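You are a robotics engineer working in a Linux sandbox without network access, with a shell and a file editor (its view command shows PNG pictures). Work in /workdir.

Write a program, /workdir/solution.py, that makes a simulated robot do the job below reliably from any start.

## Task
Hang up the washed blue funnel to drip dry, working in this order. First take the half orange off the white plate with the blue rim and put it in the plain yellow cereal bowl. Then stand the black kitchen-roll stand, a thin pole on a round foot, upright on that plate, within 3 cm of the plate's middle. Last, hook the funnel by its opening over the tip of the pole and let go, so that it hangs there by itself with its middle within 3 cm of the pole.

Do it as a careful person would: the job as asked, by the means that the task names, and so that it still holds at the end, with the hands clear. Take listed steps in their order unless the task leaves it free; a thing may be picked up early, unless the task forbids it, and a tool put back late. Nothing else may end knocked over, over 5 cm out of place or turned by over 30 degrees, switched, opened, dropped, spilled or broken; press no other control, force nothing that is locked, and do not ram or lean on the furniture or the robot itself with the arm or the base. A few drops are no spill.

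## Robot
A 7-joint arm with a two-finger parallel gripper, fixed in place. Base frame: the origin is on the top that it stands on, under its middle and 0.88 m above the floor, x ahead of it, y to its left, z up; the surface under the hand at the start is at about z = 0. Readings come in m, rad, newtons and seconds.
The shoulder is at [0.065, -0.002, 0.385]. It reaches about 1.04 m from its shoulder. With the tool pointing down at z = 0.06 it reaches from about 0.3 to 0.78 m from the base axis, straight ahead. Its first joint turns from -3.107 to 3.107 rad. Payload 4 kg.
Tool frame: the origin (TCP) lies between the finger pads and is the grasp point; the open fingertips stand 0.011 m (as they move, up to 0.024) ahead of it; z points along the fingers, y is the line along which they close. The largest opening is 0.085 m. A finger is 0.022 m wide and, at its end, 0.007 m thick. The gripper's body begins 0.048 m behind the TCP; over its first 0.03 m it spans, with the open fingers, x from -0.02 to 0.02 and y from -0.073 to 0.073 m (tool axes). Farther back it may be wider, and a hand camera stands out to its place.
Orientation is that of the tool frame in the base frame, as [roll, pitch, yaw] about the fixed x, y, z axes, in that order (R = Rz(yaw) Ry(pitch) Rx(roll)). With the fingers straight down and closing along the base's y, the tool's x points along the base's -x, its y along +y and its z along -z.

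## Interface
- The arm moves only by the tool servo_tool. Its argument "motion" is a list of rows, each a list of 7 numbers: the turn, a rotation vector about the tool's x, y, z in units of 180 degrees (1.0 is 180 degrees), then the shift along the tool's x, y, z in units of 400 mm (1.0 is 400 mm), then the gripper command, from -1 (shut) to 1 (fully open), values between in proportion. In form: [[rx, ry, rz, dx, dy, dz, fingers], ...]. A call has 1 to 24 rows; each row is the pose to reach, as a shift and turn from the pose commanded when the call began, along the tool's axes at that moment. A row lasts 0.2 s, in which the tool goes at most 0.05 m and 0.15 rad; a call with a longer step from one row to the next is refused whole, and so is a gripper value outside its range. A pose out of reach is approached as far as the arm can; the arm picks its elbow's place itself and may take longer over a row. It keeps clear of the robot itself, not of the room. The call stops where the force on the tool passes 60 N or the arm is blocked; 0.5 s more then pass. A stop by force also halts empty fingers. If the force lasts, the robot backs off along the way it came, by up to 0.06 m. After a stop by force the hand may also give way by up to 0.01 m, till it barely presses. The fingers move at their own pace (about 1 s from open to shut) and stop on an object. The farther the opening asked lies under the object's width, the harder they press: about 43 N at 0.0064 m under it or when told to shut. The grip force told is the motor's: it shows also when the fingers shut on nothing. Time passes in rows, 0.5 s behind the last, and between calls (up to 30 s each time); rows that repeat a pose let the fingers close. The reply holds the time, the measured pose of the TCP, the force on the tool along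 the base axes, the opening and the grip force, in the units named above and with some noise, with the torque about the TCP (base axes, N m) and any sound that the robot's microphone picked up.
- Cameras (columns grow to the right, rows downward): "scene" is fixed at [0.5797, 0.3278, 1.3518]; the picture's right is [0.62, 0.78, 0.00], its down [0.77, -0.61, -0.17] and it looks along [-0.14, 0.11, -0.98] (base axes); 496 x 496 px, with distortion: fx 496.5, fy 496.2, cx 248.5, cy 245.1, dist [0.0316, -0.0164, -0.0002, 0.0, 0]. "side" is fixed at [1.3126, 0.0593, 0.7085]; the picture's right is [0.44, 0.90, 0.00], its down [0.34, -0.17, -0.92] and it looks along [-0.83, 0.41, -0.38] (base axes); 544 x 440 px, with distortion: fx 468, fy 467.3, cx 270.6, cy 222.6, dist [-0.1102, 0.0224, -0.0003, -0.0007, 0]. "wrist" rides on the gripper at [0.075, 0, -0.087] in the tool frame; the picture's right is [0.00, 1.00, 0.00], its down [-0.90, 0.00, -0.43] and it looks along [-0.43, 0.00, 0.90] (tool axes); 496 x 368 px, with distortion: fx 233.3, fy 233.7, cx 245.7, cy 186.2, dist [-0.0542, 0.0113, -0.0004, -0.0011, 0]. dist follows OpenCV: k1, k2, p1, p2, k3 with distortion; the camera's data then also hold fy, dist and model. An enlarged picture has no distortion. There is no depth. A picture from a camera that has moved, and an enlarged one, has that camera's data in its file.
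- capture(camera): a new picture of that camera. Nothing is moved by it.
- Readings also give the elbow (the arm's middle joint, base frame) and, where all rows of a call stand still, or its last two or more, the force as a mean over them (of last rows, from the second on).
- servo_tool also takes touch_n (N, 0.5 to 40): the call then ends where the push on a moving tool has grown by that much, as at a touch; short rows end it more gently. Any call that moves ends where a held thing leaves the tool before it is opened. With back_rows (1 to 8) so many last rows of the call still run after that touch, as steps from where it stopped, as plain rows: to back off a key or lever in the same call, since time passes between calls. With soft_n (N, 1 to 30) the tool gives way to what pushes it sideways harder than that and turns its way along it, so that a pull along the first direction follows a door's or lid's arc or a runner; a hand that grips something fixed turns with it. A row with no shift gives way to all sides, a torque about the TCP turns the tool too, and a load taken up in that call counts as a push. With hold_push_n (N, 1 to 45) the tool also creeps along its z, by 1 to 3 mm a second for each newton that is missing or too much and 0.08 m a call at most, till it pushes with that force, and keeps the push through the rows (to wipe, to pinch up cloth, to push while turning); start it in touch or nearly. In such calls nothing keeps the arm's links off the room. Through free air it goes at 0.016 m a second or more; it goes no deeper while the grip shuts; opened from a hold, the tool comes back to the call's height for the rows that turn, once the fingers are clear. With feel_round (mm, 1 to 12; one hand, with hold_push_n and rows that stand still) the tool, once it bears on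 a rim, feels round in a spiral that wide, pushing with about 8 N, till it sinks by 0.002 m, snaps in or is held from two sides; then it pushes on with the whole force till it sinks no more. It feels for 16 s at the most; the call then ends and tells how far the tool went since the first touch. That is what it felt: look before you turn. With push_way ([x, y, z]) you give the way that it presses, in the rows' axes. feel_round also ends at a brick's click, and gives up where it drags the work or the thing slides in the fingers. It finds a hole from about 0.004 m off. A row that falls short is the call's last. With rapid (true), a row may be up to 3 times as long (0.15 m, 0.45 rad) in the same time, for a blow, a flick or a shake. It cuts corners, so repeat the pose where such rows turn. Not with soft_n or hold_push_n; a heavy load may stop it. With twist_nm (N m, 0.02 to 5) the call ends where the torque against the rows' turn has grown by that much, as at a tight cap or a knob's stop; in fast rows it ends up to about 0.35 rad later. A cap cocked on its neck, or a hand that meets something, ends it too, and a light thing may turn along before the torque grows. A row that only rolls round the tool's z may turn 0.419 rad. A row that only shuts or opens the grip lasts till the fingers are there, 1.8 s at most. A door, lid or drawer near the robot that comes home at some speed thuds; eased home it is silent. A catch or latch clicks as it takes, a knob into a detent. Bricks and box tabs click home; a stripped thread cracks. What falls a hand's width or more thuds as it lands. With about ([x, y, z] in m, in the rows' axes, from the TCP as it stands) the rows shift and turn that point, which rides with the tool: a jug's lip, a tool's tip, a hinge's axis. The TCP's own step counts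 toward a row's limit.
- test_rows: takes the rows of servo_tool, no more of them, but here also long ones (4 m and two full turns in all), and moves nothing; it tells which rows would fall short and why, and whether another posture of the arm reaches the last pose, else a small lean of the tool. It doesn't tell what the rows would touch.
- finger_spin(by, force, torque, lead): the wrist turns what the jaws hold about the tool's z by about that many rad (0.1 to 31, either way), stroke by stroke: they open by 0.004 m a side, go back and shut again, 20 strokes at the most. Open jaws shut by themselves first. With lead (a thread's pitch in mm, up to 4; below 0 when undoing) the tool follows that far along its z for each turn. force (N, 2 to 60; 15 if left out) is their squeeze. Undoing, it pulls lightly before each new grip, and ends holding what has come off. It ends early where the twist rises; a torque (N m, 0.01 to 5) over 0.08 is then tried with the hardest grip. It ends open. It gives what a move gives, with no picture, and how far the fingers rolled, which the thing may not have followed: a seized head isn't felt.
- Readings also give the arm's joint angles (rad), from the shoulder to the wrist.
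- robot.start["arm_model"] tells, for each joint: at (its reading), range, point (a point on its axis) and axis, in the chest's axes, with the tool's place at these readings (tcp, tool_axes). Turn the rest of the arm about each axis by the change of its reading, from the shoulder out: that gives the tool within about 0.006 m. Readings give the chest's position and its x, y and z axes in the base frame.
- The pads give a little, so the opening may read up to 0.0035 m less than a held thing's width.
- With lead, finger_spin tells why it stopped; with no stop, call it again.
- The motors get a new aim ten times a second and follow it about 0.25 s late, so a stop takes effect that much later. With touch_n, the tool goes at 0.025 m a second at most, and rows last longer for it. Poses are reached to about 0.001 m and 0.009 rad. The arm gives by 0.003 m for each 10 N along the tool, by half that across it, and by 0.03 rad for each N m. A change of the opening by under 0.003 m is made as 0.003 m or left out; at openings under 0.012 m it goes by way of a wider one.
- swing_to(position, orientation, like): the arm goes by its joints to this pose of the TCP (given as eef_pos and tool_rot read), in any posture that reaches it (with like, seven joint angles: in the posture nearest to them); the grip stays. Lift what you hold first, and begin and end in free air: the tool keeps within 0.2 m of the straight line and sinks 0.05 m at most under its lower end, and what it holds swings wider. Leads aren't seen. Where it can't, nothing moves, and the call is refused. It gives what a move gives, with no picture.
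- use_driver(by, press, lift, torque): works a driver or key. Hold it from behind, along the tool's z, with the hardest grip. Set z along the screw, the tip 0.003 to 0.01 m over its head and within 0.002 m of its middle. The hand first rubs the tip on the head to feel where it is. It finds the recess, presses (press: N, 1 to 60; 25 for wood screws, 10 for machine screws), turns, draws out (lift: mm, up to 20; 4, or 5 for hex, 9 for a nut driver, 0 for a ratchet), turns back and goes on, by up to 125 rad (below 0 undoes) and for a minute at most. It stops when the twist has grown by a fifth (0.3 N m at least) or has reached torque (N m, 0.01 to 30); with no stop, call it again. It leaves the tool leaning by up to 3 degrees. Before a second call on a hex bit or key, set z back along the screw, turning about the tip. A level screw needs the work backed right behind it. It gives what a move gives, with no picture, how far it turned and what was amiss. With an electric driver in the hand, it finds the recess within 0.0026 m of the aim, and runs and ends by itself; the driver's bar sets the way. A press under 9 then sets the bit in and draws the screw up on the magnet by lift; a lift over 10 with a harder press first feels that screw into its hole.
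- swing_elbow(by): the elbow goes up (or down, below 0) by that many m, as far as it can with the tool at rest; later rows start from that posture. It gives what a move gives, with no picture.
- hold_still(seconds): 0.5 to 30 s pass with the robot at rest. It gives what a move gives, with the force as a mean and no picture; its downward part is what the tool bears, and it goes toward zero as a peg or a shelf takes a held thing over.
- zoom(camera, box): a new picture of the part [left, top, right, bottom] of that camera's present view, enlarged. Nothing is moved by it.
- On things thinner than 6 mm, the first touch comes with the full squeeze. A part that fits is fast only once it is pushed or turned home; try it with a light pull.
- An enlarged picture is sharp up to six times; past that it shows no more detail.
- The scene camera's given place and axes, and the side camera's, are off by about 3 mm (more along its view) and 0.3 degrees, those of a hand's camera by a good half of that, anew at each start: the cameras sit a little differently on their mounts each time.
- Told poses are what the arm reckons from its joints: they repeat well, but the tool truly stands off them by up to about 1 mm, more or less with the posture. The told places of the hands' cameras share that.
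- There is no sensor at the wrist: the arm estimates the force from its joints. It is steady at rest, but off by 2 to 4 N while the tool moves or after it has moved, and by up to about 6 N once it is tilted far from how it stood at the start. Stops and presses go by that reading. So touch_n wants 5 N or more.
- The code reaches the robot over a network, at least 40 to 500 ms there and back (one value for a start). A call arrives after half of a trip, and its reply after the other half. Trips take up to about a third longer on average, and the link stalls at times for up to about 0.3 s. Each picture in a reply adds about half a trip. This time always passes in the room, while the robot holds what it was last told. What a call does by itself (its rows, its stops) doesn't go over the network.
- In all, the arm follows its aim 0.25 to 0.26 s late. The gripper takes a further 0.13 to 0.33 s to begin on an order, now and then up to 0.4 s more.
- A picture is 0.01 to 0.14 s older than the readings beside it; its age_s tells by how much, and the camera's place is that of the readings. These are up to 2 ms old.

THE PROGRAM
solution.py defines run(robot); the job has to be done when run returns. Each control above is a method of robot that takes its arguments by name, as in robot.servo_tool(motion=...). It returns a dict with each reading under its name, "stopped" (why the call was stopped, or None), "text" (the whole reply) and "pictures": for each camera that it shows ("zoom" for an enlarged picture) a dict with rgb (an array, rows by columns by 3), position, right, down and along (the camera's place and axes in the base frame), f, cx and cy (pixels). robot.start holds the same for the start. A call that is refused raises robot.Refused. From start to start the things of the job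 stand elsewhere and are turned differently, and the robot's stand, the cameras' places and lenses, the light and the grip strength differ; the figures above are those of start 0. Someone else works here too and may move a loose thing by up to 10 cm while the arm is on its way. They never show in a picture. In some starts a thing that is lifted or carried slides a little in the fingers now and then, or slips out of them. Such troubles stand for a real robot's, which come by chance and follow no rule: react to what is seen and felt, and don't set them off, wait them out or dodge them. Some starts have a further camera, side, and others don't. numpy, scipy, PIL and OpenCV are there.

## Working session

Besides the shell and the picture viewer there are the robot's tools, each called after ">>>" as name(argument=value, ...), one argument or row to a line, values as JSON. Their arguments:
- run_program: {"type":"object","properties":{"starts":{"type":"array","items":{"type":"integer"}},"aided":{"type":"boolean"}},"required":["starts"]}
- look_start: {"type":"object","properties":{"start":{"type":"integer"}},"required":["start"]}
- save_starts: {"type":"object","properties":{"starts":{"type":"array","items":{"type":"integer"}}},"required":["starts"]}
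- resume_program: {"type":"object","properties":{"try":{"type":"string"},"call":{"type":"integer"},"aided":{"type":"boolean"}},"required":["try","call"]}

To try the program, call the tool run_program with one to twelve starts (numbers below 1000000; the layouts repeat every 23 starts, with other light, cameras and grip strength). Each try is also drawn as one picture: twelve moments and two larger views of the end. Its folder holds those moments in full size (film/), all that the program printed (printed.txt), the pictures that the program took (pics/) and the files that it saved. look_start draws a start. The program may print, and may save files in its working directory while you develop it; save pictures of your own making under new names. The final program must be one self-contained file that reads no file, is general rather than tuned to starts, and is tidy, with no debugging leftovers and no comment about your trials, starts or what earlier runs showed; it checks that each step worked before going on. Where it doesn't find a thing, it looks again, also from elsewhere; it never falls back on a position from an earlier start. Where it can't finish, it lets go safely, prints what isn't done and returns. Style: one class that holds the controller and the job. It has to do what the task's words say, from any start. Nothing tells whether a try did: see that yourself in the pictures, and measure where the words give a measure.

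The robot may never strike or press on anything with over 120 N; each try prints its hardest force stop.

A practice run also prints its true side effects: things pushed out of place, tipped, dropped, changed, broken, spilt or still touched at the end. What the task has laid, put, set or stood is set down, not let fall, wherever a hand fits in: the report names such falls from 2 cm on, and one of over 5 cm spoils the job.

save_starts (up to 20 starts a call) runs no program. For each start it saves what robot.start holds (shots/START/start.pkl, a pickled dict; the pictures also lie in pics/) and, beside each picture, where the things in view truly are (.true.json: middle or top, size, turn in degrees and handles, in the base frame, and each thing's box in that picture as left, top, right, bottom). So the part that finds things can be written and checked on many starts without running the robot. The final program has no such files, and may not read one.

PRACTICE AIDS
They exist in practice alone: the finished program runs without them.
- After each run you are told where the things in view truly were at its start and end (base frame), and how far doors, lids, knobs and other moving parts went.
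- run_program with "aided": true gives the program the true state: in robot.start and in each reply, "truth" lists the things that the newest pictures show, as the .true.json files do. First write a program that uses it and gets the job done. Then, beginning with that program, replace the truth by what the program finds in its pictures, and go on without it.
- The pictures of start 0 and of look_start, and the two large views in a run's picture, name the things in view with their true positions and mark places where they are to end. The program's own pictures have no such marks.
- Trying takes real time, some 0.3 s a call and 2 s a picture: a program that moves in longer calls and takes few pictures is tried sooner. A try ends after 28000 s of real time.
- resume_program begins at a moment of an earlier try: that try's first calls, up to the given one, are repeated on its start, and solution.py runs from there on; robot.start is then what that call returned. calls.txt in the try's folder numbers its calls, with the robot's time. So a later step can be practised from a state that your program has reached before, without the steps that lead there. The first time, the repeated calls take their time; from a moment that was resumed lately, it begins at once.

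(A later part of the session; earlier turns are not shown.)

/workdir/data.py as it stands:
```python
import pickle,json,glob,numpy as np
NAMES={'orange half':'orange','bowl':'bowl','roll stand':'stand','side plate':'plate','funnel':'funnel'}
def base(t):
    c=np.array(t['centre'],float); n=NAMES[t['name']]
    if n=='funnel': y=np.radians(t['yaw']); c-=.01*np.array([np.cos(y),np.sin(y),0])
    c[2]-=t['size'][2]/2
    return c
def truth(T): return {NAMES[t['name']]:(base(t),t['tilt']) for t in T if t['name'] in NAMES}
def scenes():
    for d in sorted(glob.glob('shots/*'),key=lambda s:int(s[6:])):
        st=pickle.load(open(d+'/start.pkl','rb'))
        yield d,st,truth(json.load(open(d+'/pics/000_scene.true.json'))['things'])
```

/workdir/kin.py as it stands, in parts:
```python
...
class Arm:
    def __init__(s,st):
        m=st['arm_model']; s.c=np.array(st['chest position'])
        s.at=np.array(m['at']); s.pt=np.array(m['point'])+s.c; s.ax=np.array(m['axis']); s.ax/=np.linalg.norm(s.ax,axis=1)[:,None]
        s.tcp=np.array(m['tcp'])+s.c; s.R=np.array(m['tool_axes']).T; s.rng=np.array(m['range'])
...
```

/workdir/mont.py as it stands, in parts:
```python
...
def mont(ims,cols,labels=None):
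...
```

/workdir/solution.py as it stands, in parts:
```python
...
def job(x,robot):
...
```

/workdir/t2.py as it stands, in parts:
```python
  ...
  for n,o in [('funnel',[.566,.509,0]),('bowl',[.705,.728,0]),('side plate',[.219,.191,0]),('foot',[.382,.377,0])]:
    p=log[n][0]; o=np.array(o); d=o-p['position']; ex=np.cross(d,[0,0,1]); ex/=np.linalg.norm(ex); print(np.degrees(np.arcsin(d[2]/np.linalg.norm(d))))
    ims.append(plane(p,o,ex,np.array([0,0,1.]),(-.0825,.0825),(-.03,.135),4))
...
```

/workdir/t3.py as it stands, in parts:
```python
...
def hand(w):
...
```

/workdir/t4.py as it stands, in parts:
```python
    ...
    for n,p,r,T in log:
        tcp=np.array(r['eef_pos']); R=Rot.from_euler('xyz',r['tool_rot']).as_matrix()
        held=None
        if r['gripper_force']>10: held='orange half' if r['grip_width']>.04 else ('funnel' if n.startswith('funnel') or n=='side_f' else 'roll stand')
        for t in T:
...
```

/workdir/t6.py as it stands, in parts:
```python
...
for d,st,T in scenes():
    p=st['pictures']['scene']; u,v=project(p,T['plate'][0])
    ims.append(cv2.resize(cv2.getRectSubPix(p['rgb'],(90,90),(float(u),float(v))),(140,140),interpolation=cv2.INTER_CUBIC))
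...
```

View /workdir/tmp/a.png

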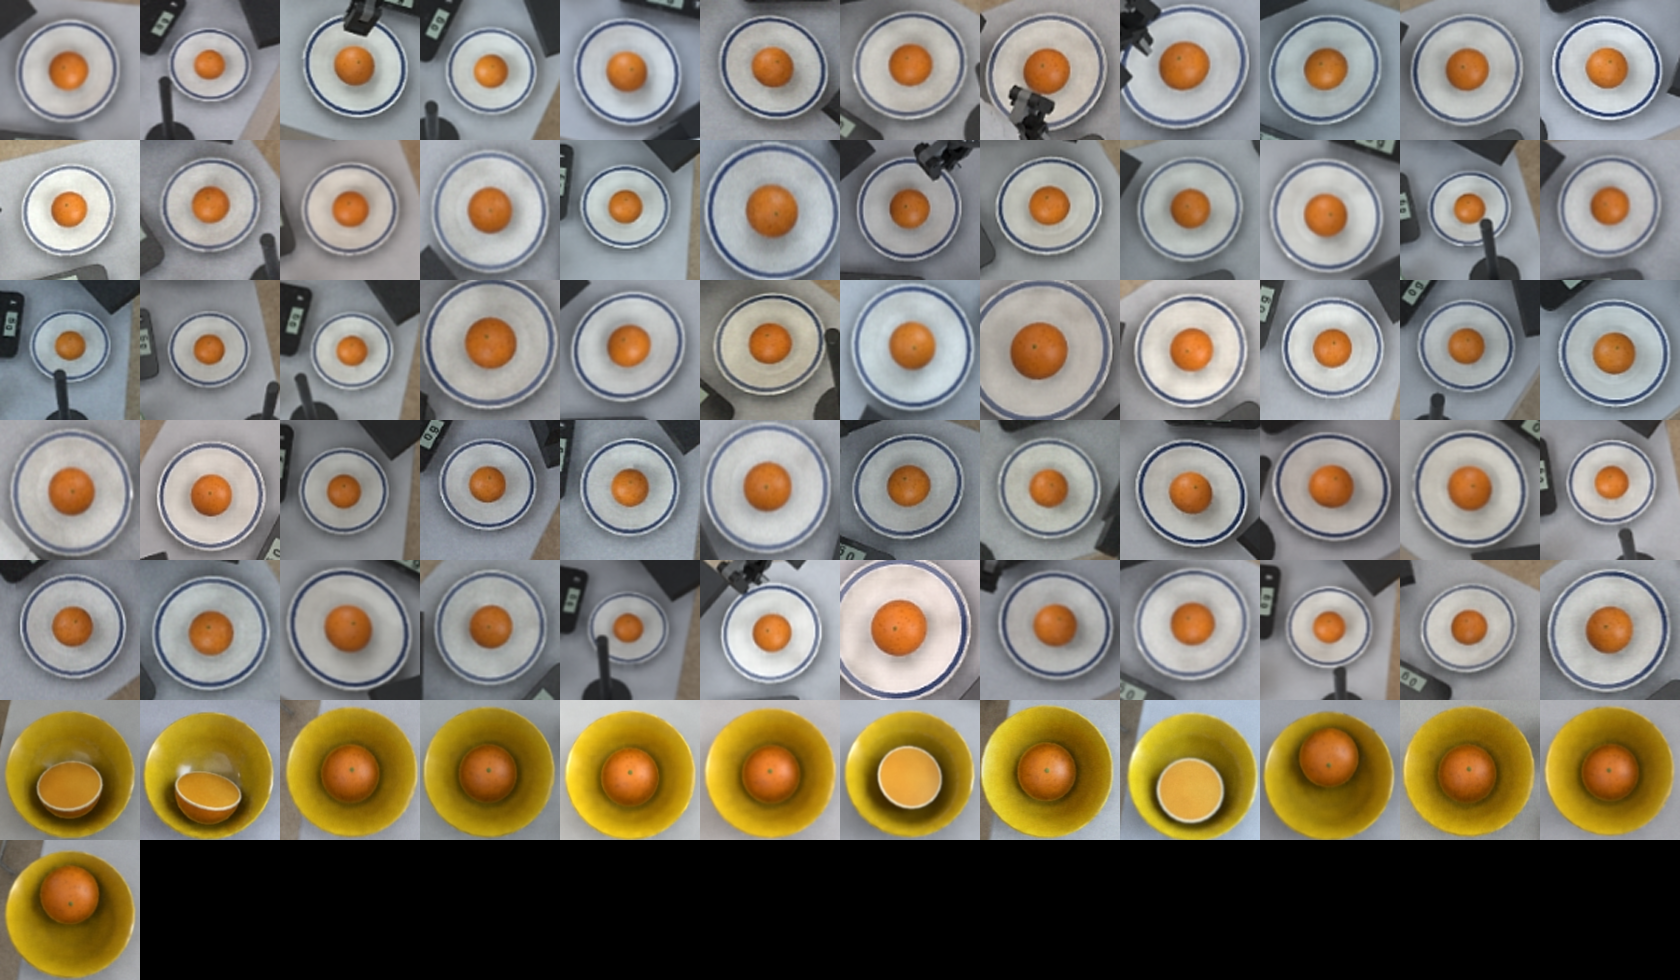

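```bash
cd /workdir; mkdir -p src; cat > src/00_head.py <<'E'
"""Hang a funnel up to dry: half orange into the bowl, roll stand onto the plate, funnel over the pole.

All five things are solids of revolution. Each is found by colour and then measured by fitting its
outline to the edges in a picture. A pose is a pair (base, axis): the middle of the thing's underside
and the unit vector up its axis. Lengths are in metres, angles in radians.
"""
import itertools

import cv2
import numpy as np
from scipy.spatial.transform import Rotation

UP = np.array([0.0, 0.0, 1.0])

# Shapes: convex pieces, each a list of rings (radius, height above the base).
SHAPES = {
    "orange": [[(0.035, 0.0), (0.0338, 0.009), (0.0303, 0.0175), (0.0247, 0.0247), (0.0175, 0.0303),
                (0.009, 0.0338), (0.001, 0.035)]],
    "bowl": [[(0.0635, 0.06), (0.052, 0.024), (0.035, 0.0)]],
    "plate": [[(0.0825, 0.0145)]],  # the middle of its blue band
    "stand": [[(0.0547, 0.005), (0.0547, 0.0)], [(0.0108, 0.005), (0.0108, 0.3)]],
    "funnel": [[(0.0573, 0.002), (0.0085, 0.072)], [(0.0085, 0.072), (0.006, 0.125)]],
}
HUES = {"orange": (12, 37), "bowl": (38, 64), "funnel": (205, 240)}  # degrees
BOWL_INSIDE = np.array([(0.0, 0.007), (0.033, 0.007), (0.049, 0.024), (0.0605, 0.061)])
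PLATE_RADIUS, PLATE_WELL, PLATE_FLOOR = 0.09, 0.06, 0.0075
FOOT_RADIUS, POLE_RADIUS, POLE_HEIGHT = 0.055, 0.011, 0.3
FUNNEL_SEAT = 0.066  # how deep the pole's tip goes into the funnel

FULL_OPENING = 0.085


class FunnelJob:
    """The controller and the job."""

E
cat > src/20_see.py <<'E'
    # ---------------------------------------------------------------- pictures

    def look(self, camera="wrist"):
        return self.prepare(self.robot.capture(camera=camera)["pictures"][camera], camera)

    def prepare(self, picture, camera):
        """A picture with its colour planes and a mask of what the robot and its load hide in it."""
        view = dict(picture, tints={})
        view["rgb"] = cv2.GaussianBlur(picture["rgb"].astype(np.float32) / 255, (0, 0), 0.6)
        view["hsv"] = cv2.cvtColor(view["rgb"], cv2.COLOR_RGB2HSV)
        position, turn = self.tool_pose()
        hidden = np.zeros(view["rgb"].shape[:2], np.uint8)
        if camera == "wrist":
            for piece in self.hand_pieces(self.state["grip_width"]):
                self.paint(hidden, self.project(view, position + piece @ turn.T))
        else:
            for ball in self.arm_balls(position, turn, np.array(self.state["elbow"])):
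                centre = np.round(self.project(view, ball[:3])).astype(int)
                cv2.circle(hidden, centre.tolist(), int(ball[3] * self.scale(view, ball[:3])), 1, -1)
        view["robot"] = view["hidden"] = cv2.dilate(hidden, np.ones((9, 9), np.uint8))
        return view

    def hide(self, view, name, pose):
        """Mark what lies behind a thing as unseen."""
        view["hidden"] = view["hidden"] | cv2.dilate(self.silhouette(view, name, pose), np.ones((7, 7), np.uint8))

    @staticmethod
    def project(view, points):
        offset = np.asarray(points) - view["position"]
        depth = np.maximum(offset @ view["along"], 0.005)
        x, y = offset @ view["right"] / depth, offset @ view["down"] / depth
        if "dist" in view:
            k1, k2, p1, p2, k3 = view["dist"]
            corner = (view["cx"] ** 2 + view["cy"] ** 2) / view["f"] ** 2
            r2 = np.minimum(x * x + y * y, 1.3 * corner)
            gain = 1 + r2 * (k1 + r2 * (k2 + r2 * k3))
            x, y = (x * gain + 2 * p1 * x * y + p2 * (r2 + 2 * x * x),
                    y * gain + 2 * p2 * x * y + p1 * (r2 + 2 * y * y))
        pixels = np.stack([view["cx"] + view["f"] * x, view["cy"] + view.get("fy", view["f"]) * y], -1)
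        return np.clip(pixels, -5000, 5000)

    @staticmethod
    def scale(view, points):
        """Pixels per metre at these points."""
        return view["f"] / np.maximum((points - view["position"]) @ view["along"], 0.02)

    @staticmethod
    def sample(image, pixels, outside=0.0):
        pixels = np.asarray(pixels, np.float32)
        return cv2.remap(image, pixels[..., 0], pixels[..., 1], cv2.INTER_LINEAR, borderValue=outside)

    @staticmethod
    def paint(mask, pixels):
        cv2.fillConvexPoly(mask, cv2.convexHull(np.round(pixels).astype(np.int32)), 1)

    @staticmethod
    def ramp(values, none, full):
        return np.clip((values - none) / (full - none), 0, 1)

    def tint(self, view, name):
        """How well each pixel has the thing's colour, from 0 to 1."""
        if name not in view["tints"]:
            hue, saturation, value = cv2.split(view["hsv"])
            if name == "plate":
                red, _, blue = cv2.split(view["rgb"])
                tint = self.ramp((blue - red) / (blue + red + 0.15), 0.0, 0.25)
            elif name == "stand":
                light = np.percentile(value, 85)
                tint = self.ramp(value / light, 0.65, 0.45) * self.ramp(saturation * value, 0.12, 0.07)
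            else:
                low, high = HUES[name]
                least = 0.28 if name == "funnel" else 0.45
                tint = (self.ramp(hue, low - 2, low + 2) * self.ramp(hue, high + 2, high - 2)
                        * self.ramp(saturation, least, least + 0.15) * self.ramp(value, 0.06, 0.14))
            view["tints"][name] = tint.astype(np.float32)
        return view["tints"][name]

    # ---------------------------------------------------------------- fitting shapes

    @staticmethod
    def across(axis):
        """Two unit vectors square to the axis and to each other."""
        first = np.cross(axis, np.eye(3)[np.argmin(np.abs(axis))])
        first /= np.linalg.norm(first)
        return first, np.cross(axis, first)

    def pieces(self, name, pose):
        """Points on the rings of each convex piece of a thing."""
        base, axis = pose
        first, second = self.across(axis)
        angles = np.linspace(0, 2 * np.pi, 48, endpoint=False)[:, None]
        circle = np.cos(angles) * first + np.sin(angles) * second
        return [np.vstack([base + height * axis + radius * circle for radius, height in rings])
                for rings in SHAPES[name]]

    def silhouette(self, view, name, pose):
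        mask = np.zeros(view["rgb"].shape[:2], np.uint8)
        for piece in self.pieces(name, pose):
            self.paint(mask, self.project(view, piece))
        return mask

    def outline(self, view, name, pose):
        """Points of a thing that lie on its outline, their outward normals in the picture, and their piece."""
        hulls = []
        for piece in self.pieces(name, pose):
            pixels = self.project(view, piece).astype(np.float32)
            order = cv2.convexHull(pixels, returnPoints=False)[:, 0]
            hulls.append((piece[np.r_[order, order[0]]], pixels[np.r_[order, order[0]]]))
        parts = []
        for index, (corners, pixels) in enumerate(hulls):
            steps = np.diff(pixels, axis=0)
            lengths = np.linalg.norm(steps, axis=1) + 1e-6
            ends = np.cumsum(lengths)
            marks = (np.arange(72) + 0.5) / 72 * ends[-1]
            edge = np.searchsorted(ends, marks)
            share = 1 - (ends[edge] - marks) / lengths[edge]
            points = corners[edge] + share[:, None] * np.diff(corners, axis=0)[edge]
            normals = steps[edge][:, ::-1] * [1, -1] / lengths[edge, None]
            keep = np.ones(len(points), bool)
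            for other, (_, polygon) in enumerate(hulls):
                if other != index:
                    keep &= [cv2.pointPolygonTest(polygon, spot, True) < -2
                             for spot in self.project(view, points).tolist()]
            parts.append((points[keep], normals[keep], np.full(keep.sum(), index)))
        return [np.concatenate(column) for column in zip(*parts)]

    def edges(self, view, name, points, normals, reach):
        """For outline points: how far out the thing's edge is (pixels, NaN for none), and which are in sight."""
        scale = self.scale(view, points)
        span = np.maximum(reach * scale, 2.5)
        side = 2.0 + (0.005 * np.median(scale) if name == "plate" else 0.0)
        shift = int(round(2 * side))
        offsets = np.arange(-int(2 * span.max()) - shift, int(2 * span.max()) + shift + 1) / 2
        pixels = self.project(view, points)[:, None] + offsets[:, None] * normals[:, None]
        tint = self.sample(self.tint(view, name), pixels)
        hidden = self.sample(view["hidden"], pixels, outside=1) > 0
        inner, outer = np.roll(tint, shift, 1), np.roll(tint, -shift, 1)
        if name == "plate":
            strength = tint - np.maximum(inner, outer)
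            contrast = 5 * strength
        else:
            rgb = self.sample(view["rgb"], pixels)
            strength = np.linalg.norm(np.gradient(rgb, axis=1), axis=2)
            contrast = inner - outer
        blocked = hidden | np.roll(hidden, shift, 1) | np.roll(hidden, -shift, 1)
        merit = np.where((contrast > 0.4) & ~blocked & (np.abs(offsets) <= span[:, None]), strength * contrast, 0)
        best = np.argmax(merit / (1 + (offsets / span[:, None]) ** 2), axis=1)
        around = np.clip(best[:, None] + np.arange(1 - shift, shift), 0, len(offsets) - 1)
        weights = np.maximum(np.take_along_axis(strength, around, 1), 0) ** 2 + 1e-12
        gaps = (weights * offsets[around]).sum(1) / weights.sum(1)
        return np.where(merit.max(1) > 0, gaps, np.nan), ~blocked[:, len(offsets) // 2]

    def fit(self, views, name, pose, slack, frame=np.eye(3), pivot=None):
        """Move a pose till the thing's outline lies on the edges seen.

        slack holds the expected shifts along, and turns about, the frame's axes; turns are about the pivot.
        """
        pivot = pose[0] if pivot is None else pivot
        change, moved = np.zeros(6), pose
        for reach in (0.016, 0.012, 0.007, 0.004, 0.003, 0.002):
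            rows, gaps = [], []
            for view in views:
                points, normals, _ = self.outline(view, name, moved)
                gap, _ = self.edges(view, name, points, normals, reach)
                points, normals = points[np.isfinite(gap)], normals[np.isfinite(gap)]
                slopes = (self.project(view, points[:, None] + 1e-4 * np.eye(3))
                          - self.project(view, points)[:, None]) / 1e-4
                pull = np.einsum("nij,nj->ni", slopes, normals)
                rows.append(np.hstack([pull @ frame, np.cross(points - pivot - frame @ change[:3], pull) @ frame]))
                gaps.append(gap[np.isfinite(gap)])
            rows, gaps = np.vstack(rows), np.concatenate(gaps)
            if len(gaps) < 8:
                break
            stiffness, step = np.asarray(slack, float) ** -2, np.zeros(6)
            for _ in range(6):
                misses = gaps - rows @ step
                weights = 1 / (1 + (misses / max(0.7, 1.5 * np.median(np.abs(misses)))) ** 2) ** 2
                step = np.linalg.solve(rows.T * weights @ rows + np.diag(stiffness),
                                       rows.T @ (weights * gaps) - stiffness * change)
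            change += step
            turn = Rotation.from_rotvec(frame @ change[3:]).as_matrix()
            moved = (pivot + frame @ change[:3] + turn @ (pose[0] - pivot), turn @ pose[1])
        return moved

    def agreement(self, view, name, pose):
        """How much of the outline in sight lies on the thing's edges, from 0 to 1, less if little is in sight."""
        points, normals, piece = self.outline(view, name, pose)
        gaps, in_sight = self.edges(view, name, points, normals, 0.003)
        hits = in_sight & (np.abs(np.nan_to_num(gaps, nan=99)) < 1 + 0.0015 * self.scale(view, points))
        shares = [hits[part].sum() / max(in_sight[part].sum(), 24) for part in (piece == 0, piece >= 0)]
        if name in ("plate", "bowl"):
            return np.mean(shares)
        inside = self.tint(view, name)[self.silhouette(view, name, pose) > view["hidden"]]
        return np.mean(shares) * self.ramp(inside.mean(), 0.4, 0.8) if inside.size else 0.0

    def plan_view(self, view, image, middle, half, height, cell):
        """An image seen from straight above on a level square: the cells' places, values and visibility."""
        ticks = np.arange(-half, half, cell)
        places = np.stack(np.meshgrid(middle[0] + ticks, middle[1] + ticks, [height]), -1)[:, :, 0]
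        pixels = self.project(view, places)
        return places, self.sample(image, pixels), self.sample(view["hidden"], pixels, outside=1) == 0

    def candidates(self, view, name, middle, half):
        """Likely places of an upright thing: where its widest ring stands out from what is round it."""
        cell = 0.003
        radius, height = SHAPES[name][0][0]
        places, tint, seen = self.plan_view(view, self.tint(view, name), middle, half + 0.1, height, cell)
        ticks = np.arange(-34, 35) * cell
        out = np.hypot(ticks, ticks[:, None]) - radius
        if name == "plate":
            kernels = (np.abs(out) < 0.003, np.abs(np.abs(out) - 0.009) < 0.003)
        else:
            kernels = (out < 0, np.abs(out - 0.011) < 0.008)
        means = []
        for kernel, guess in zip(kernels, (0.0, 0.2)):
            kernel = (kernel / kernel.sum()).astype(np.float32)
            means.append((cv2.filter2D(tint * seen, -1, kernel) + 0.1 * guess)
                         / (cv2.filter2D(seen.astype(np.float32), -1, kernel) + 0.1))
        merit = means[0] - means[1]
        merit[np.linalg.norm(places[..., :2] - middle[:2], axis=2) > half] = 0
        peaks = np.argwhere((merit == cv2.dilate(merit, np.ones((13, 13)))) & (merit > max(0.05, 0.5 * merit.max())))
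        return [places[tuple(peak)] for peak in sorted(peaks, key=lambda peak: -merit[tuple(peak)])[:5]]

    def support(self, place):
        """Height of what a thing rests on at this place."""
        plate = self.known.get("plate")
        on_plate = plate is not None and self.apart(place, plate[0]) < PLATE_WELL
        return PLATE_FLOOR if on_plate else 0.0

    def spot(self, view, name, middle, half):
        """The pose of an upright thing within half of the middle, or None."""
        best, found = 0.55, None
        for place in self.candidates(view, name, middle, half):
            start = (self.at(place, 0.0 if name in ("plate", "bowl") else self.support(place)), UP)
            pose = self.fit([view], name, start, [0.03, 0.03, 1e-4, 1e-4, 1e-4, 1e-4])
            merit = self.agreement(view, name, pose)
            if merit > best:
                best, found = merit, (self.at(pose[0], start[0][2]), UP)
        self.merit = best
        return found

E
cat > src/10_body.py <<'E'
    def __init__(self, robot):
        self.robot = robot
        self.state = robot.start
        self.aim = self.tool_pose()  # the pose last commanded
        self.opening = FULL_OPENING  # the opening last commanded
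        self.known = {}  # the last pose seen of each thing
        self.held = None  # name of the thing in the fingers
        self.in_hand = None  # its pose in the tool frame
        model = robot.start["arm_model"]
        joints = np.array(model["point"]) + robot.start["chest position"]
        self.shoulder = self.at(joints[0], joints[1][2])
        self.upper_arm = np.linalg.norm(joints[3] - joints[1])
        self.forearm = np.linalg.norm(joints[5] - joints[3])
        self.hand = np.linalg.norm(np.subtract(model["tcp"], model["point"][5]))

    # ---------------------------------------------------------------- geometry of the robot

    @staticmethod
    def at(place, height):
        return np.array([place[0], place[1], height])

    @staticmethod
    def apart(first, second):
        """Level distance between two places."""
        return np.hypot(first[0] - second[0], first[1] - second[1])

    def tool_pose(self):
        return np.array(self.state["eef_pos"]), Rotation.from_euler("xyz", self.state["tool_rot"]).as_matrix()

    def outward(self, place):
        """The level direction from the arm's first axis to a place."""
        return self.at(place - self.shoulder, 0.0) / self.apart(place, self.shoulder)

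    def facing(self, place, lean):
        """The tool pointing down and leaning away from the robot, with its camera on the far or upper side."""
        ahead = self.outward(place)
        x, z = np.cos(lean) * ahead + np.sin(lean) * UP, np.sin(lean) * ahead - np.cos(lean) * UP
        return np.column_stack([x, np.cross(z, x), z])

    def stretch(self, position, turn):
        """Distance from the shoulder to the wrist, as a share of the longest."""
        return np.linalg.norm(position - self.hand * turn[:, 2] - self.shoulder) / (self.upper_arm + self.forearm)

    def elbow_for(self, position, turn, swivel=0.0):
        """The elbow's place for a tool pose, swung from its highest place by swivel."""
        line = position - self.hand * turn[:, 2] - self.shoulder
        length = np.linalg.norm(line)
        line /= length
        along = min((self.upper_arm ** 2 - self.forearm ** 2 + length ** 2) / (2 * length), self.upper_arm)
        side = np.cross(UP, line) / np.linalg.norm(np.cross(UP, line))
        out = np.cos(swivel) * np.cross(line, side) + np.sin(swivel) * side
        return self.shoulder + along * line + np.sqrt(self.upper_arm ** 2 - along ** 2) * out

    def arm_balls(self, position, turn, elbow):
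        """Balls (x, y, z, radius) that cover the arm and the open hand."""
        wrist = position - self.hand * turn[:, 2]
        left = np.cross(UP, self.outward(wrist))
        fork = elbow + 0.4 * (wrist - elbow)
        limbs = [(self.shoulder, elbow, 0.05, 0.05), (elbow, wrist, 0.048, 0.04),
                 (elbow + 0.028 * left, fork + 0.015 * left, 0.048, 0.04),
                 (elbow - 0.028 * left, 0.4 * self.shoulder + 0.6 * elbow, 0.048, 0.048)]
        for start, end, radius in [((0, 0, -self.hand), (0, 0, -0.1), 0.048),
                                   ((0, -0.02, -self.hand), (0, 0.02, -self.hand), 0.04),
                                   ((0.08, 0, -0.098), (-0.035, 0, -0.1), 0.026),
                                   ((0.055, -0.035, -0.15), (0.055, 0.035, -0.15), 0.024),
                                   ((0, -0.055, -0.09), (0, -0.055, -0.035), 0.024),
                                   ((0, 0.055, -0.09), (0, 0.055, -0.035), 0.024),
                                   ((0, -0.048, -0.03), (0, -0.046, 0.005), 0.013),
                                   ((0, 0.048, -0.03), (0, 0.046, 0.005), 0.013)]:
            limbs.append((position + turn @ start, position + turn @ end, radius, radius))
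        return np.vstack([np.linspace(np.r_[start, first], np.r_[end, last], 2 + int(np.linalg.norm(end - start) / 0.02))
                          for start, end, first, last in limbs])

    @staticmethod
    def fingertip(opening):
        """How far the fingertips stand ahead of the TCP; their links swing forward as they close."""
        return np.sqrt(0.0575 ** 2 - (opening / 2 - 0.0055) ** 2) - 0.033

    def hand_pieces(self, opening):
        """Corners of convex pieces that make up the gripper, in the tool frame."""
        pad, tip = opening / 2, self.fingertip(opening)
        finger = [(0.011, pad, tip), (0.011, pad + 0.0075, tip), (0.009, pad + 0.014, tip - 0.006),
                  (0.011, pad, tip - 0.04), (0.011, pad + 0.014, tip - 0.04)]
        links = [(0.017, pad, tip - 0.038), (0.014, pad + 0.014, tip - 0.037), (0.014, pad + 0.031, tip - 0.043),
                 (0.014, pad + 0.034, tip - 0.05), (0.014, 0.071, -0.088), (0.018, 0.008, -0.08)]
        palm = [(0.018, 0.0, -0.048), (0.018, 0.03, -0.048), (0.02, 0.0, -0.1), (0.02, 0.04, -0.1)]
        return [np.vstack([np.array(corners) * (x, y, 1) for x in (-1, 1)])
                for corners in (finger, links, palm) for y in (-1, 1)]

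E
cat > build.sh <<'E'
#!/bin/bash
cd /workdir; cat src/*.py > job.py
E
chmod +x build.sh; ./build.sh
cat > t7.py <<'E'
from data import *; import job,time,cv2,sys
class R: pass
res={}
t0=time.time()
for d,st,T in scenes():
    r=R(); r.start=st; J=job.FunnelJob(r); v=J.prepare(st['pictures']['scene'],'scene')
    for n in ['plate','orange','bowl','funnel','stand']:
        p=J.spot(v,n,np.array([0.06,0,0]),1.15)
        if p is None: print(d,n,'none',J.agreement(v,n,J.fit([v],n,(T[n][0],job.UP),[.03,.03]+[1e-4]*4))); continue
        J.known[n]=p; e=J.apart(p[0],T[n][0]); res.setdefault(n,[]).append((e,J.merit))
        if e>.02: print(d,n,'WRONG',p[0],J.merit)
        # best false match
        v2=dict(v); J.hide(v2,n,p)
        for c in J.candidates(v2,n,np.array([0.06,0,0]),1.15):
            q=J.fit([v2],n,(J.at(c,0),job.UP),[.03,.03]+[1e-4]*4); res.setdefault(n+'_false',[]).append((0,J.agreement(v2,n,q)))
print(time.time()-t0)
for n,v in res.items(): v=np.array(v); print(n,len(v),'err',np.percentile(v[:,0],[50,90,100]).round(4),'merit',np.percentile(v[:,1],[0,10,50,90,99,100]).round(2))
E
python3 t7.py
```

```text
147.33012127876282
plate 60 err [0.0054 0.0098 0.0136] merit [0.82 1.   1.   1.   1.   1.  ]
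plate_false 16 err [0. 0. 0.] merit [0.   0.02 0.16 0.3  0.33 0.33]
orange 60 err [0.0054 0.0099 0.0139] merit [0.86 0.91 1.   1.   1.   1.  ]
orange_false 203 err [0. 0. 0.] merit [0.   0.   0.38 0.55 0.71 0.73]
bowl 60 err [0.0055 0.0115 0.0177] merit [0.88 1.   1.   1.   1.   1.  ]
funnel 60 err [0.0054 0.011  0.0155] merit [0.93 0.94 0.96 0.96 0.96 0.96]
funnel_false 212 err [0. 0. 0.] merit [0.   0.   0.   0.   0.03 0.25]
stand 60 err [0.005  0.0095 0.0136] merit [0.99 1.   1.   1.   1.   1.  ]
stand_false 281 err [0. 0. 0.] merit [0.   0.11 0.34 0.62 0.97 1.  ]
bowl_false 14 err [0. 0. 0.] merit [0.   0.01 0.13 0.31 0.34 0.34]
```

```bash
cd /workdir; cat > t8.py <<'E'
from data import *; import job,time,cv2,sys; from mont import mont
class R: pass
ims=[];L=[]
for d,st,T in scenes():
    r=R(); r.start=st; J=job.FunnelJob(r); v=J.prepare(st['pictures']['scene'],'scene')
    for n in ['orange','stand']:
        v2=dict(v); J.hide(v2,n,(T[n][0],job.UP))
        for c in J.candidates(v2,n,np.array([0.06,0,0]),1.15):
            q=J.fit([v2],n,(J.at(c,0),job.UP),[.03,.03]+[1e-4]*4); a=J.agreement(v2,n,q)
            if a>.5 and J.apart(q[0],T[n][0])>.03:
                im=st['pictures']['scene']['rgb'].copy()
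                for u in J.project(v,J.outline(v,n,q)[0]).round().astype(int)[::3]: cv2.circle(im,u.tolist(),0,(0,255,0))
                u=J.project(v,q[0]); ims.append(cv2.resize(cv2.getRectSubPix(im,(90,90),(float(u[0]),float(u[1]))),(135,135))); L.append('%s %.2f'%(d[6:],a))
o=np.argsort([-float(l.split()[1]) for l in L])[:48]
print(len(L))
if len(L): cv2.imwrite('tmp/a.png',mont([ims[i] for i in o],12,[L[i] for i in o])[...,::-1])
E
python3 t8.py
```

```text
82
```

View /workdir/tmp/a.png

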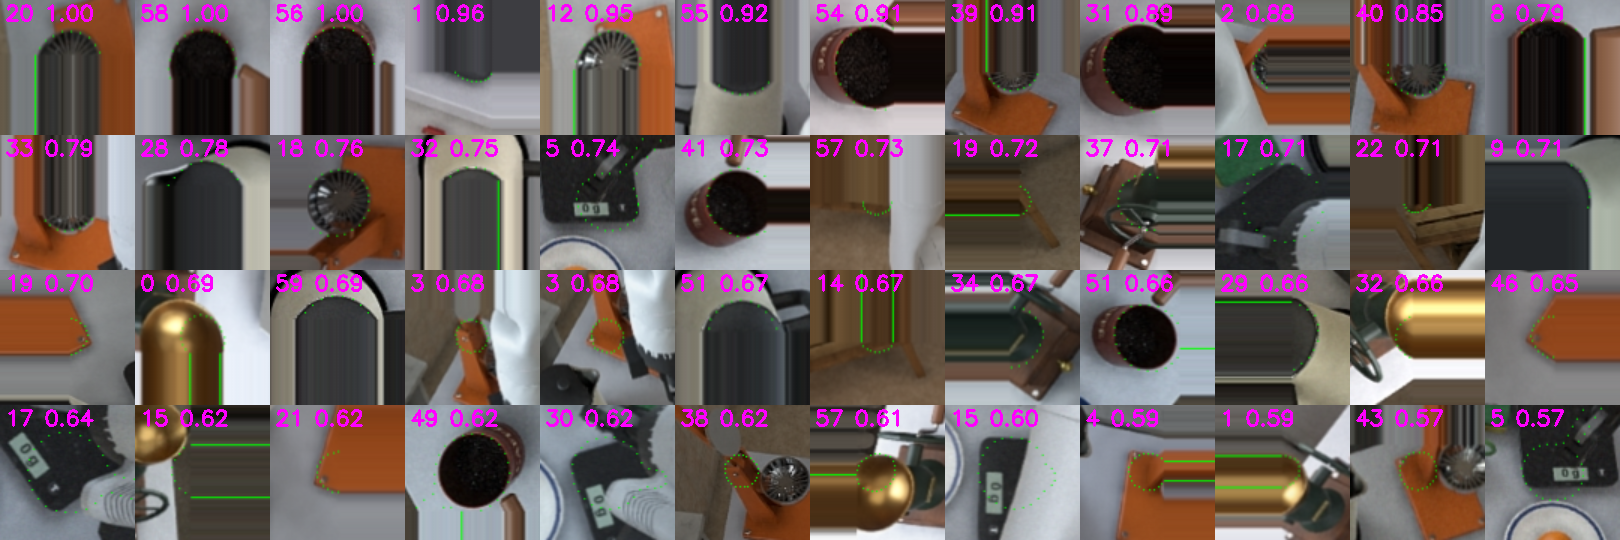

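```bash
cd /workdir; python3 - <<'E'
s=open('src/20_see.py').read()
a=s.index("    def agreement("); b=s.index("    def plan_view(")
s=s[:a]+'''    def agreement(self, view, name, pose, need=0.8):
        """How well a pose explains a picture, from 0 to 1; less where under need of the outline is in sight."""
        points, normals, piece = self.outline(view, name, pose)
        gaps, in_sight = self.edges(view, name, points, normals, 0.003)
        misses = np.nan_to_num(gaps, nan=99) / (0.9 + 0.0012 * self.scale(view, points))
        hits = in_sight / (1 + misses ** 4)
        shares = [hits[part].sum() / max(in_sight[part].sum(), need * part.sum(), 1) for part in (piece == 0, piece >= 0)]
        if name in ("plate", "bowl"):
            return np.mean(shares)
        inside = self.tint(view, name)[self.silhouette(view, name, pose) > view["hidden"]]
        return np.mean(shares) * self.ramp(inside.mean(), 0.5, 0.9) if inside.size else 0.0

'''+s[b:]
s=s.replace("def spot(self, view, name, middle, half):","def spot(self, view, name, middle, half, need=0.8):").replace("merit = self.agreement(view, name, pose)","merit = self.agreement(view, name, pose, need)")
open('src/20_see.py','w').write(s)
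E
./build.sh; cat > t9.py <<'E'
from data import *; import job,time,cv2,sys; from job import UP
class R: pass
res={}
W={'survey':['plate','orange','stand','funnel'],'stand_above':['stand'],'stand_at':['stand'],'parked':['stand'],'orange_above':['plate','orange'],'orange_at':['orange','plate'],'bowl_near':['bowl'],'bowl_in':['bowl'],'bowl_done':['bowl'],'stand_up':['plate'],'stand_over':['plate'],'stand_done':['plate','stand'],'funnel_above':['funnel'],'funnel_at':['funnel'],'funnel_over':['plate','stand'],'scene_end':['bowl']}
H={'stand_parking':'stand','orange_up':'orange','bowl_above':'orange','bowl_near':'orange','bowl_in':'orange','stand_up':'stand','stand_over':'stand','stand_down':'stand','funnel_up':'funnel','funnel_high':'funnel','funnel_near':'funnel','funnel_over':'funnel','funnel_down':'funnel'}
SL={'orange':[.004,.002,.01,.02,.05,.01],'stand':[.003,.001,.02,.02,.2,.01],'funnel':[.004,.001,.01,.04,.2,.01]}
for d in sorted(glob.glob('runs/00[56]*')):
    r=R(); r.start=pickle.load(open('shots/%s/start.pkl'%d.split('start')[1],'rb')); J=job.FunnelJob(r)
    for tag,p,st,T0 in pickle.load(open(d+'/log.pkl','rb')):
        if tag.startswith('side'): continue
        J.state=st; T=truth(T0); v=J.prepare(p,'scene' if 'scene' in tag else 'wrist'); J.known['plate']=(T['plate'][0],UP) if 'plate' in T else J.known['plate']
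        tcp,Rm=J.tool_pose()
        if tag in H and st['grip_width']>.005:
            n=H[tag]; b={'orange':.018,'stand':.275,'funnel':.102}[n]
            ax=-Rm[:,2]; pose=J.fit([v],n,(tcp-ax*b,ax),SL[n],Rm,tcp); m=J.agreement(v,n,pose,.4)
            t=[t for t in T0 if NAMES.get(t['name'])==n][0]; c=pose[0]+pose[1]*t['size'][2]/2
            tc=T[n][0]+UP*t['size'][2]/2; e=Rm.T@(c-tc); ti=np.degrees(np.arccos(pose[1][2]))-t['tilt']
            res.setdefault(('held',n,tag),[]).append((*e,ti,m))
            if m<.7 or np.linalg.norm(e)>.012: print(d,tag,'held',e.round(4),ti,m)
            J.hide(v,n,pose)
        for n in W.get(tag,[]):
            q=J.spot(v,n,T[n][0]+[.03,.02,0],.15,.4)
            if q is None: print(d,tag,n,'none',round(J.agreement(v,n,(T[n][0],UP),.4),2)); continue
            e=Rm.T@(q[0]-T[n][0]); res.setdefault(('seen',n,tag),[]).append((*e,0,J.merit))
            if np.linalg.norm(e)>.008: print(d,tag,n,'BAD',e.round(4),J.merit)
for k in sorted(res):
    v=np.array(res[k]); print(k,len(v),'med',(np.median(v[:,:3],0)*1000).round(1),'sd',(v[:,:3].std(0)*1000).round(1),'tilt',np.abs(v[:,3]).max().round(1),'merit',np.percentile(v[:,4],[0,50]).round(2))
E
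python3 t7.py > tmp/o7.txt & python3 t9.py > tmp/o9.txt; wait; cat tmp/o7.txt; grep -c none tmp/o9.txt; grep none tmp/o9.txt | awk '{print $2,$3}' | sort | uniq -c;  grep -v none tmp/o9.txt
```

```text
140.35087513923645
plate 60 err [0.0054 0.0098 0.0136] merit [0.76 0.96 1.   1.   1.   1.  ]
plate_false 16 err [0. 0. 0.] merit [0.   0.01 0.13 0.14 0.14 0.14]
orange 60 err [0.0054 0.0099 0.0139] merit [0.61 0.66 0.75 0.85 0.92 0.92]
orange_false 203 err [0. 0. 0.] merit [0.   0.   0.27 0.42 0.51 0.54]
bowl 60 err [0.0055 0.0115 0.0177] merit [0.89 0.96 1.   1.   1.   1.  ]
funnel 60 err [0.0054 0.011  0.0155] merit [0.86 0.93 0.95 0.96 0.96 0.96]
funnel_false 212 err [0. 0. 0.] merit [0.   0.   0.   0.   0.   0.07]
stand 60 err [0.005  0.0095 0.0136] merit [0.88 0.93 1.   1.   1.   1.  ]
stand_false 281 err [0. 0. 0.] merit [0.   0.01 0.22 0.37 0.56 0.69]
bowl_false 14 err [0. 0. 0.] merit [0.   0.01 0.13 0.2  0.29 0.3 ]
33
     11 bowl_near bowl
      1 funnel_over plate
      7 funnel_over stand
      1 stand_done stand
     12 stand_up plate
      1 survey orange
runs/006_start4 scene_end bowl BAD [ 0.0066 -0.006   0.0006] 0.975565822170104
runs/006_start5 stand_over held [-0.041  -0.0015 -0.0095] -13.348885328558726 0.0435402847623787
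runs/006_start5 stand_down held [-0.0359  0.0017 -0.0453] -13.6487351254962 0.0
('held', 'funnel', 'funnel_down') 11 med [ 3.   0.1 -3.9] sd [1.2 1.4 1.9] tilt 2.7 merit [0.88 0.94]
('held', 'funnel', 'funnel_high') 11 med [ 2.8 -0.3 -4. ] sd [1.4 1.4 2. ] tilt 3.0 merit [0.83 0.93]
('held', 'funnel', 'funnel_near') 11 med [ 3.  -0.3 -4.3] sd [1.1 1.4 1.7] tilt 2.8 merit [0.85 0.95]
('held', 'funnel', 'funnel_over') 11 med [ 3.2 -0.  -3.7] sd [1.1 1.6 1.9] tilt 3.1 merit [0.9  0.97]
('held', 'funnel', 'funnel_up') 11 med [ 2.5 -0.4 -3.7] sd [1.2 1.6 2. ] tilt 2.7 merit [0.87 0.96]
('held', 'orange', 'bowl_above') 13 med [-2.3 -0.5  4.4] sd [2.4 1.1 2.4] tilt 6.0 merit [0.8  0.99]
('held', 'orange', 'bowl_in') 13 med [-0.4 -0.3  3.4] sd [1.7 1.4 2. ] tilt 7.4 merit [0.95 0.99]
('held', 'orange', 'bowl_near') 13 med [-1.5 -0.2  3. ] sd [1.9 1.3 1.9] tilt 6.4 merit [0.86 0.98]
('held', 'orange', 'orange_up') 13 med [-1.5 -0.6  2.7] sd [1.8 1.3 1.9] tilt 6.1 merit [0.96 0.99]
('held', 'stand', 'stand_down') 13 med [-0.8 -0.2  2.2] sd [ 9.6  1.4 12.9] tilt 13.6 merit [0. 1.]
('held', 'stand', 'stand_over') 13 med [-1.1 -0.4  2. ] sd [10.8  1.2  3.8] tilt 13.3 merit [0.04 1.  ]
('held', 'stand', 'stand_parking') 13 med [-0.9 -0.6  2. ] sd [1.6 1.3 1.8] tilt 0.8 merit [0.89 0.99]
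('held', 'stand', 'stand_up') 13 med [-1.  -0.4  2.3] sd [1.6 1.3 2. ] tilt 0.7 merit [0.88 0.99]
('seen', 'bowl', 'bowl_done') 13 med [-0.6 -0.5  0.1] sd [0.8 1.2 0.9] tilt 0.0 merit [0.66 0.94]
('seen', 'bowl', 'bowl_in') 13 med [ 0.3 -0.3  1.2] sd [1.4 1.2 1.4] tilt 0.0 merit [0.75 0.83]
('seen', 'bowl', 'bowl_near') 2 med [ 1.1 -2.4  1.5] sd [0.9 1.3 0.7] tilt 0.0 merit [0.78 0.89]
('seen', 'bowl', 'scene_end') 13 med [-0.1 -2.8  0.5] sd [3.7 3.4 0.1] tilt 0.0 merit [0.83 0.99]
('seen', 'funnel', 'funnel_above') 13 med [-1.5 -0.8  0.5] sd [1.7 1.1 0. ] tilt 0.0 merit [0.63 0.87]
('seen', 'funnel', 'funnel_at') 13 med [ 0.1 -0.4  0.5] sd [1.8 1.2 0.1] tilt 0.0 merit [0.56 0.77]
('seen', 'funnel', 'survey') 13 med [ 0.4 -1.   0.6] sd [1.8 1.8 0.6] tilt 0.0 merit [0.75 0.89]
('seen', 'orange', 'orange_above') 13 med [ 0.1 -0.9 -0. ] sd [1.5 1.3 0.1] tilt 0.0 merit [0.72 0.95]
('seen', 'orange', 'orange_at') 13 med [ 0.3 -0.6 -0. ] sd [1.3 1.2 0.1] tilt 0.0 merit [0.67 0.97]
('seen', 'orange', 'survey') 12 med [ 1.  -0.7  0.3] sd [1.4 1.3 0.4] tilt 0.0 merit [0.66 0.75]
('seen', 'plate', 'funnel_over') 12 med [ 0.3 -0.5  0. ] sd [2.  1.5 0.1] tilt 0.0 merit [0.93 1.  ]
('seen', 'plate', 'orange_above') 13 med [-0.2 -0.6  0. ] sd [1.9 1.3 0.1] tilt 0.0 merit [0.77 0.98]
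('seen', 'plate', 'orange_at') 13 med [-0.1 -0.   0. ] sd [1.8 1.3 0.1] tilt 0.0 merit [0.75 0.94]
('seen', 'plate', 'stand_done') 13 med [-0.3 -0.9  0. ] sd [1.9 1.3 0.3] tilt 0.0 merit [0.92 0.93]
('seen', 'plate', 'stand_over') 13 med [-0.1 -0.8 -0. ] sd [1.8 1.3 0.5] tilt 0.0 merit [0.96 1.  ]
('seen', 'plate', 'stand_up') 1 med [-0.9 -4.2 -0. ] sd [0. 0. 0.] tilt 0.0 merit [0.9 0.9]
('seen', 'plate', 'survey') 13 med [ 0.3 -0.7  0.1] sd [1.6 1.5 0.5] tilt 0.0 merit [1. 1.]
('seen', 'stand', 'funnel_over') 6 med [ 0.5 -1.   1.5] sd [2.8 1.5 0.6] tilt 0.0 merit [0.58 0.76]
('seen', 'stand', 'parked') 13 med [ 0.4 -0.7  0. ] sd [1.9 1.3 0. ] tilt 0.0 merit [0.96 0.98]
('seen', 'stand', 'stand_above') 26 med [ 0.2 -0.8 -0. ] sd [1.9 1.4 0. ] tilt 0.0 merit [0.88 0.98]
('seen', 'stand', 'stand_at') 26 med [-0.2 -0.6 -0. ] sd [1.8 1.4 0. ] tilt 0.0 merit [0.91 0.98]
('seen', 'stand', 'stand_done') 12 med [-0.5 -0.6  1. ] sd [2.5 1.9 0.5] tilt 0.0 merit [0.72 0.92]
('seen', 'stand', 'survey') 13 med [-0.  -0.9 -0. ] sd [2.  1.6 0.6] tilt 0.0 merit [0.94 0.99]
```

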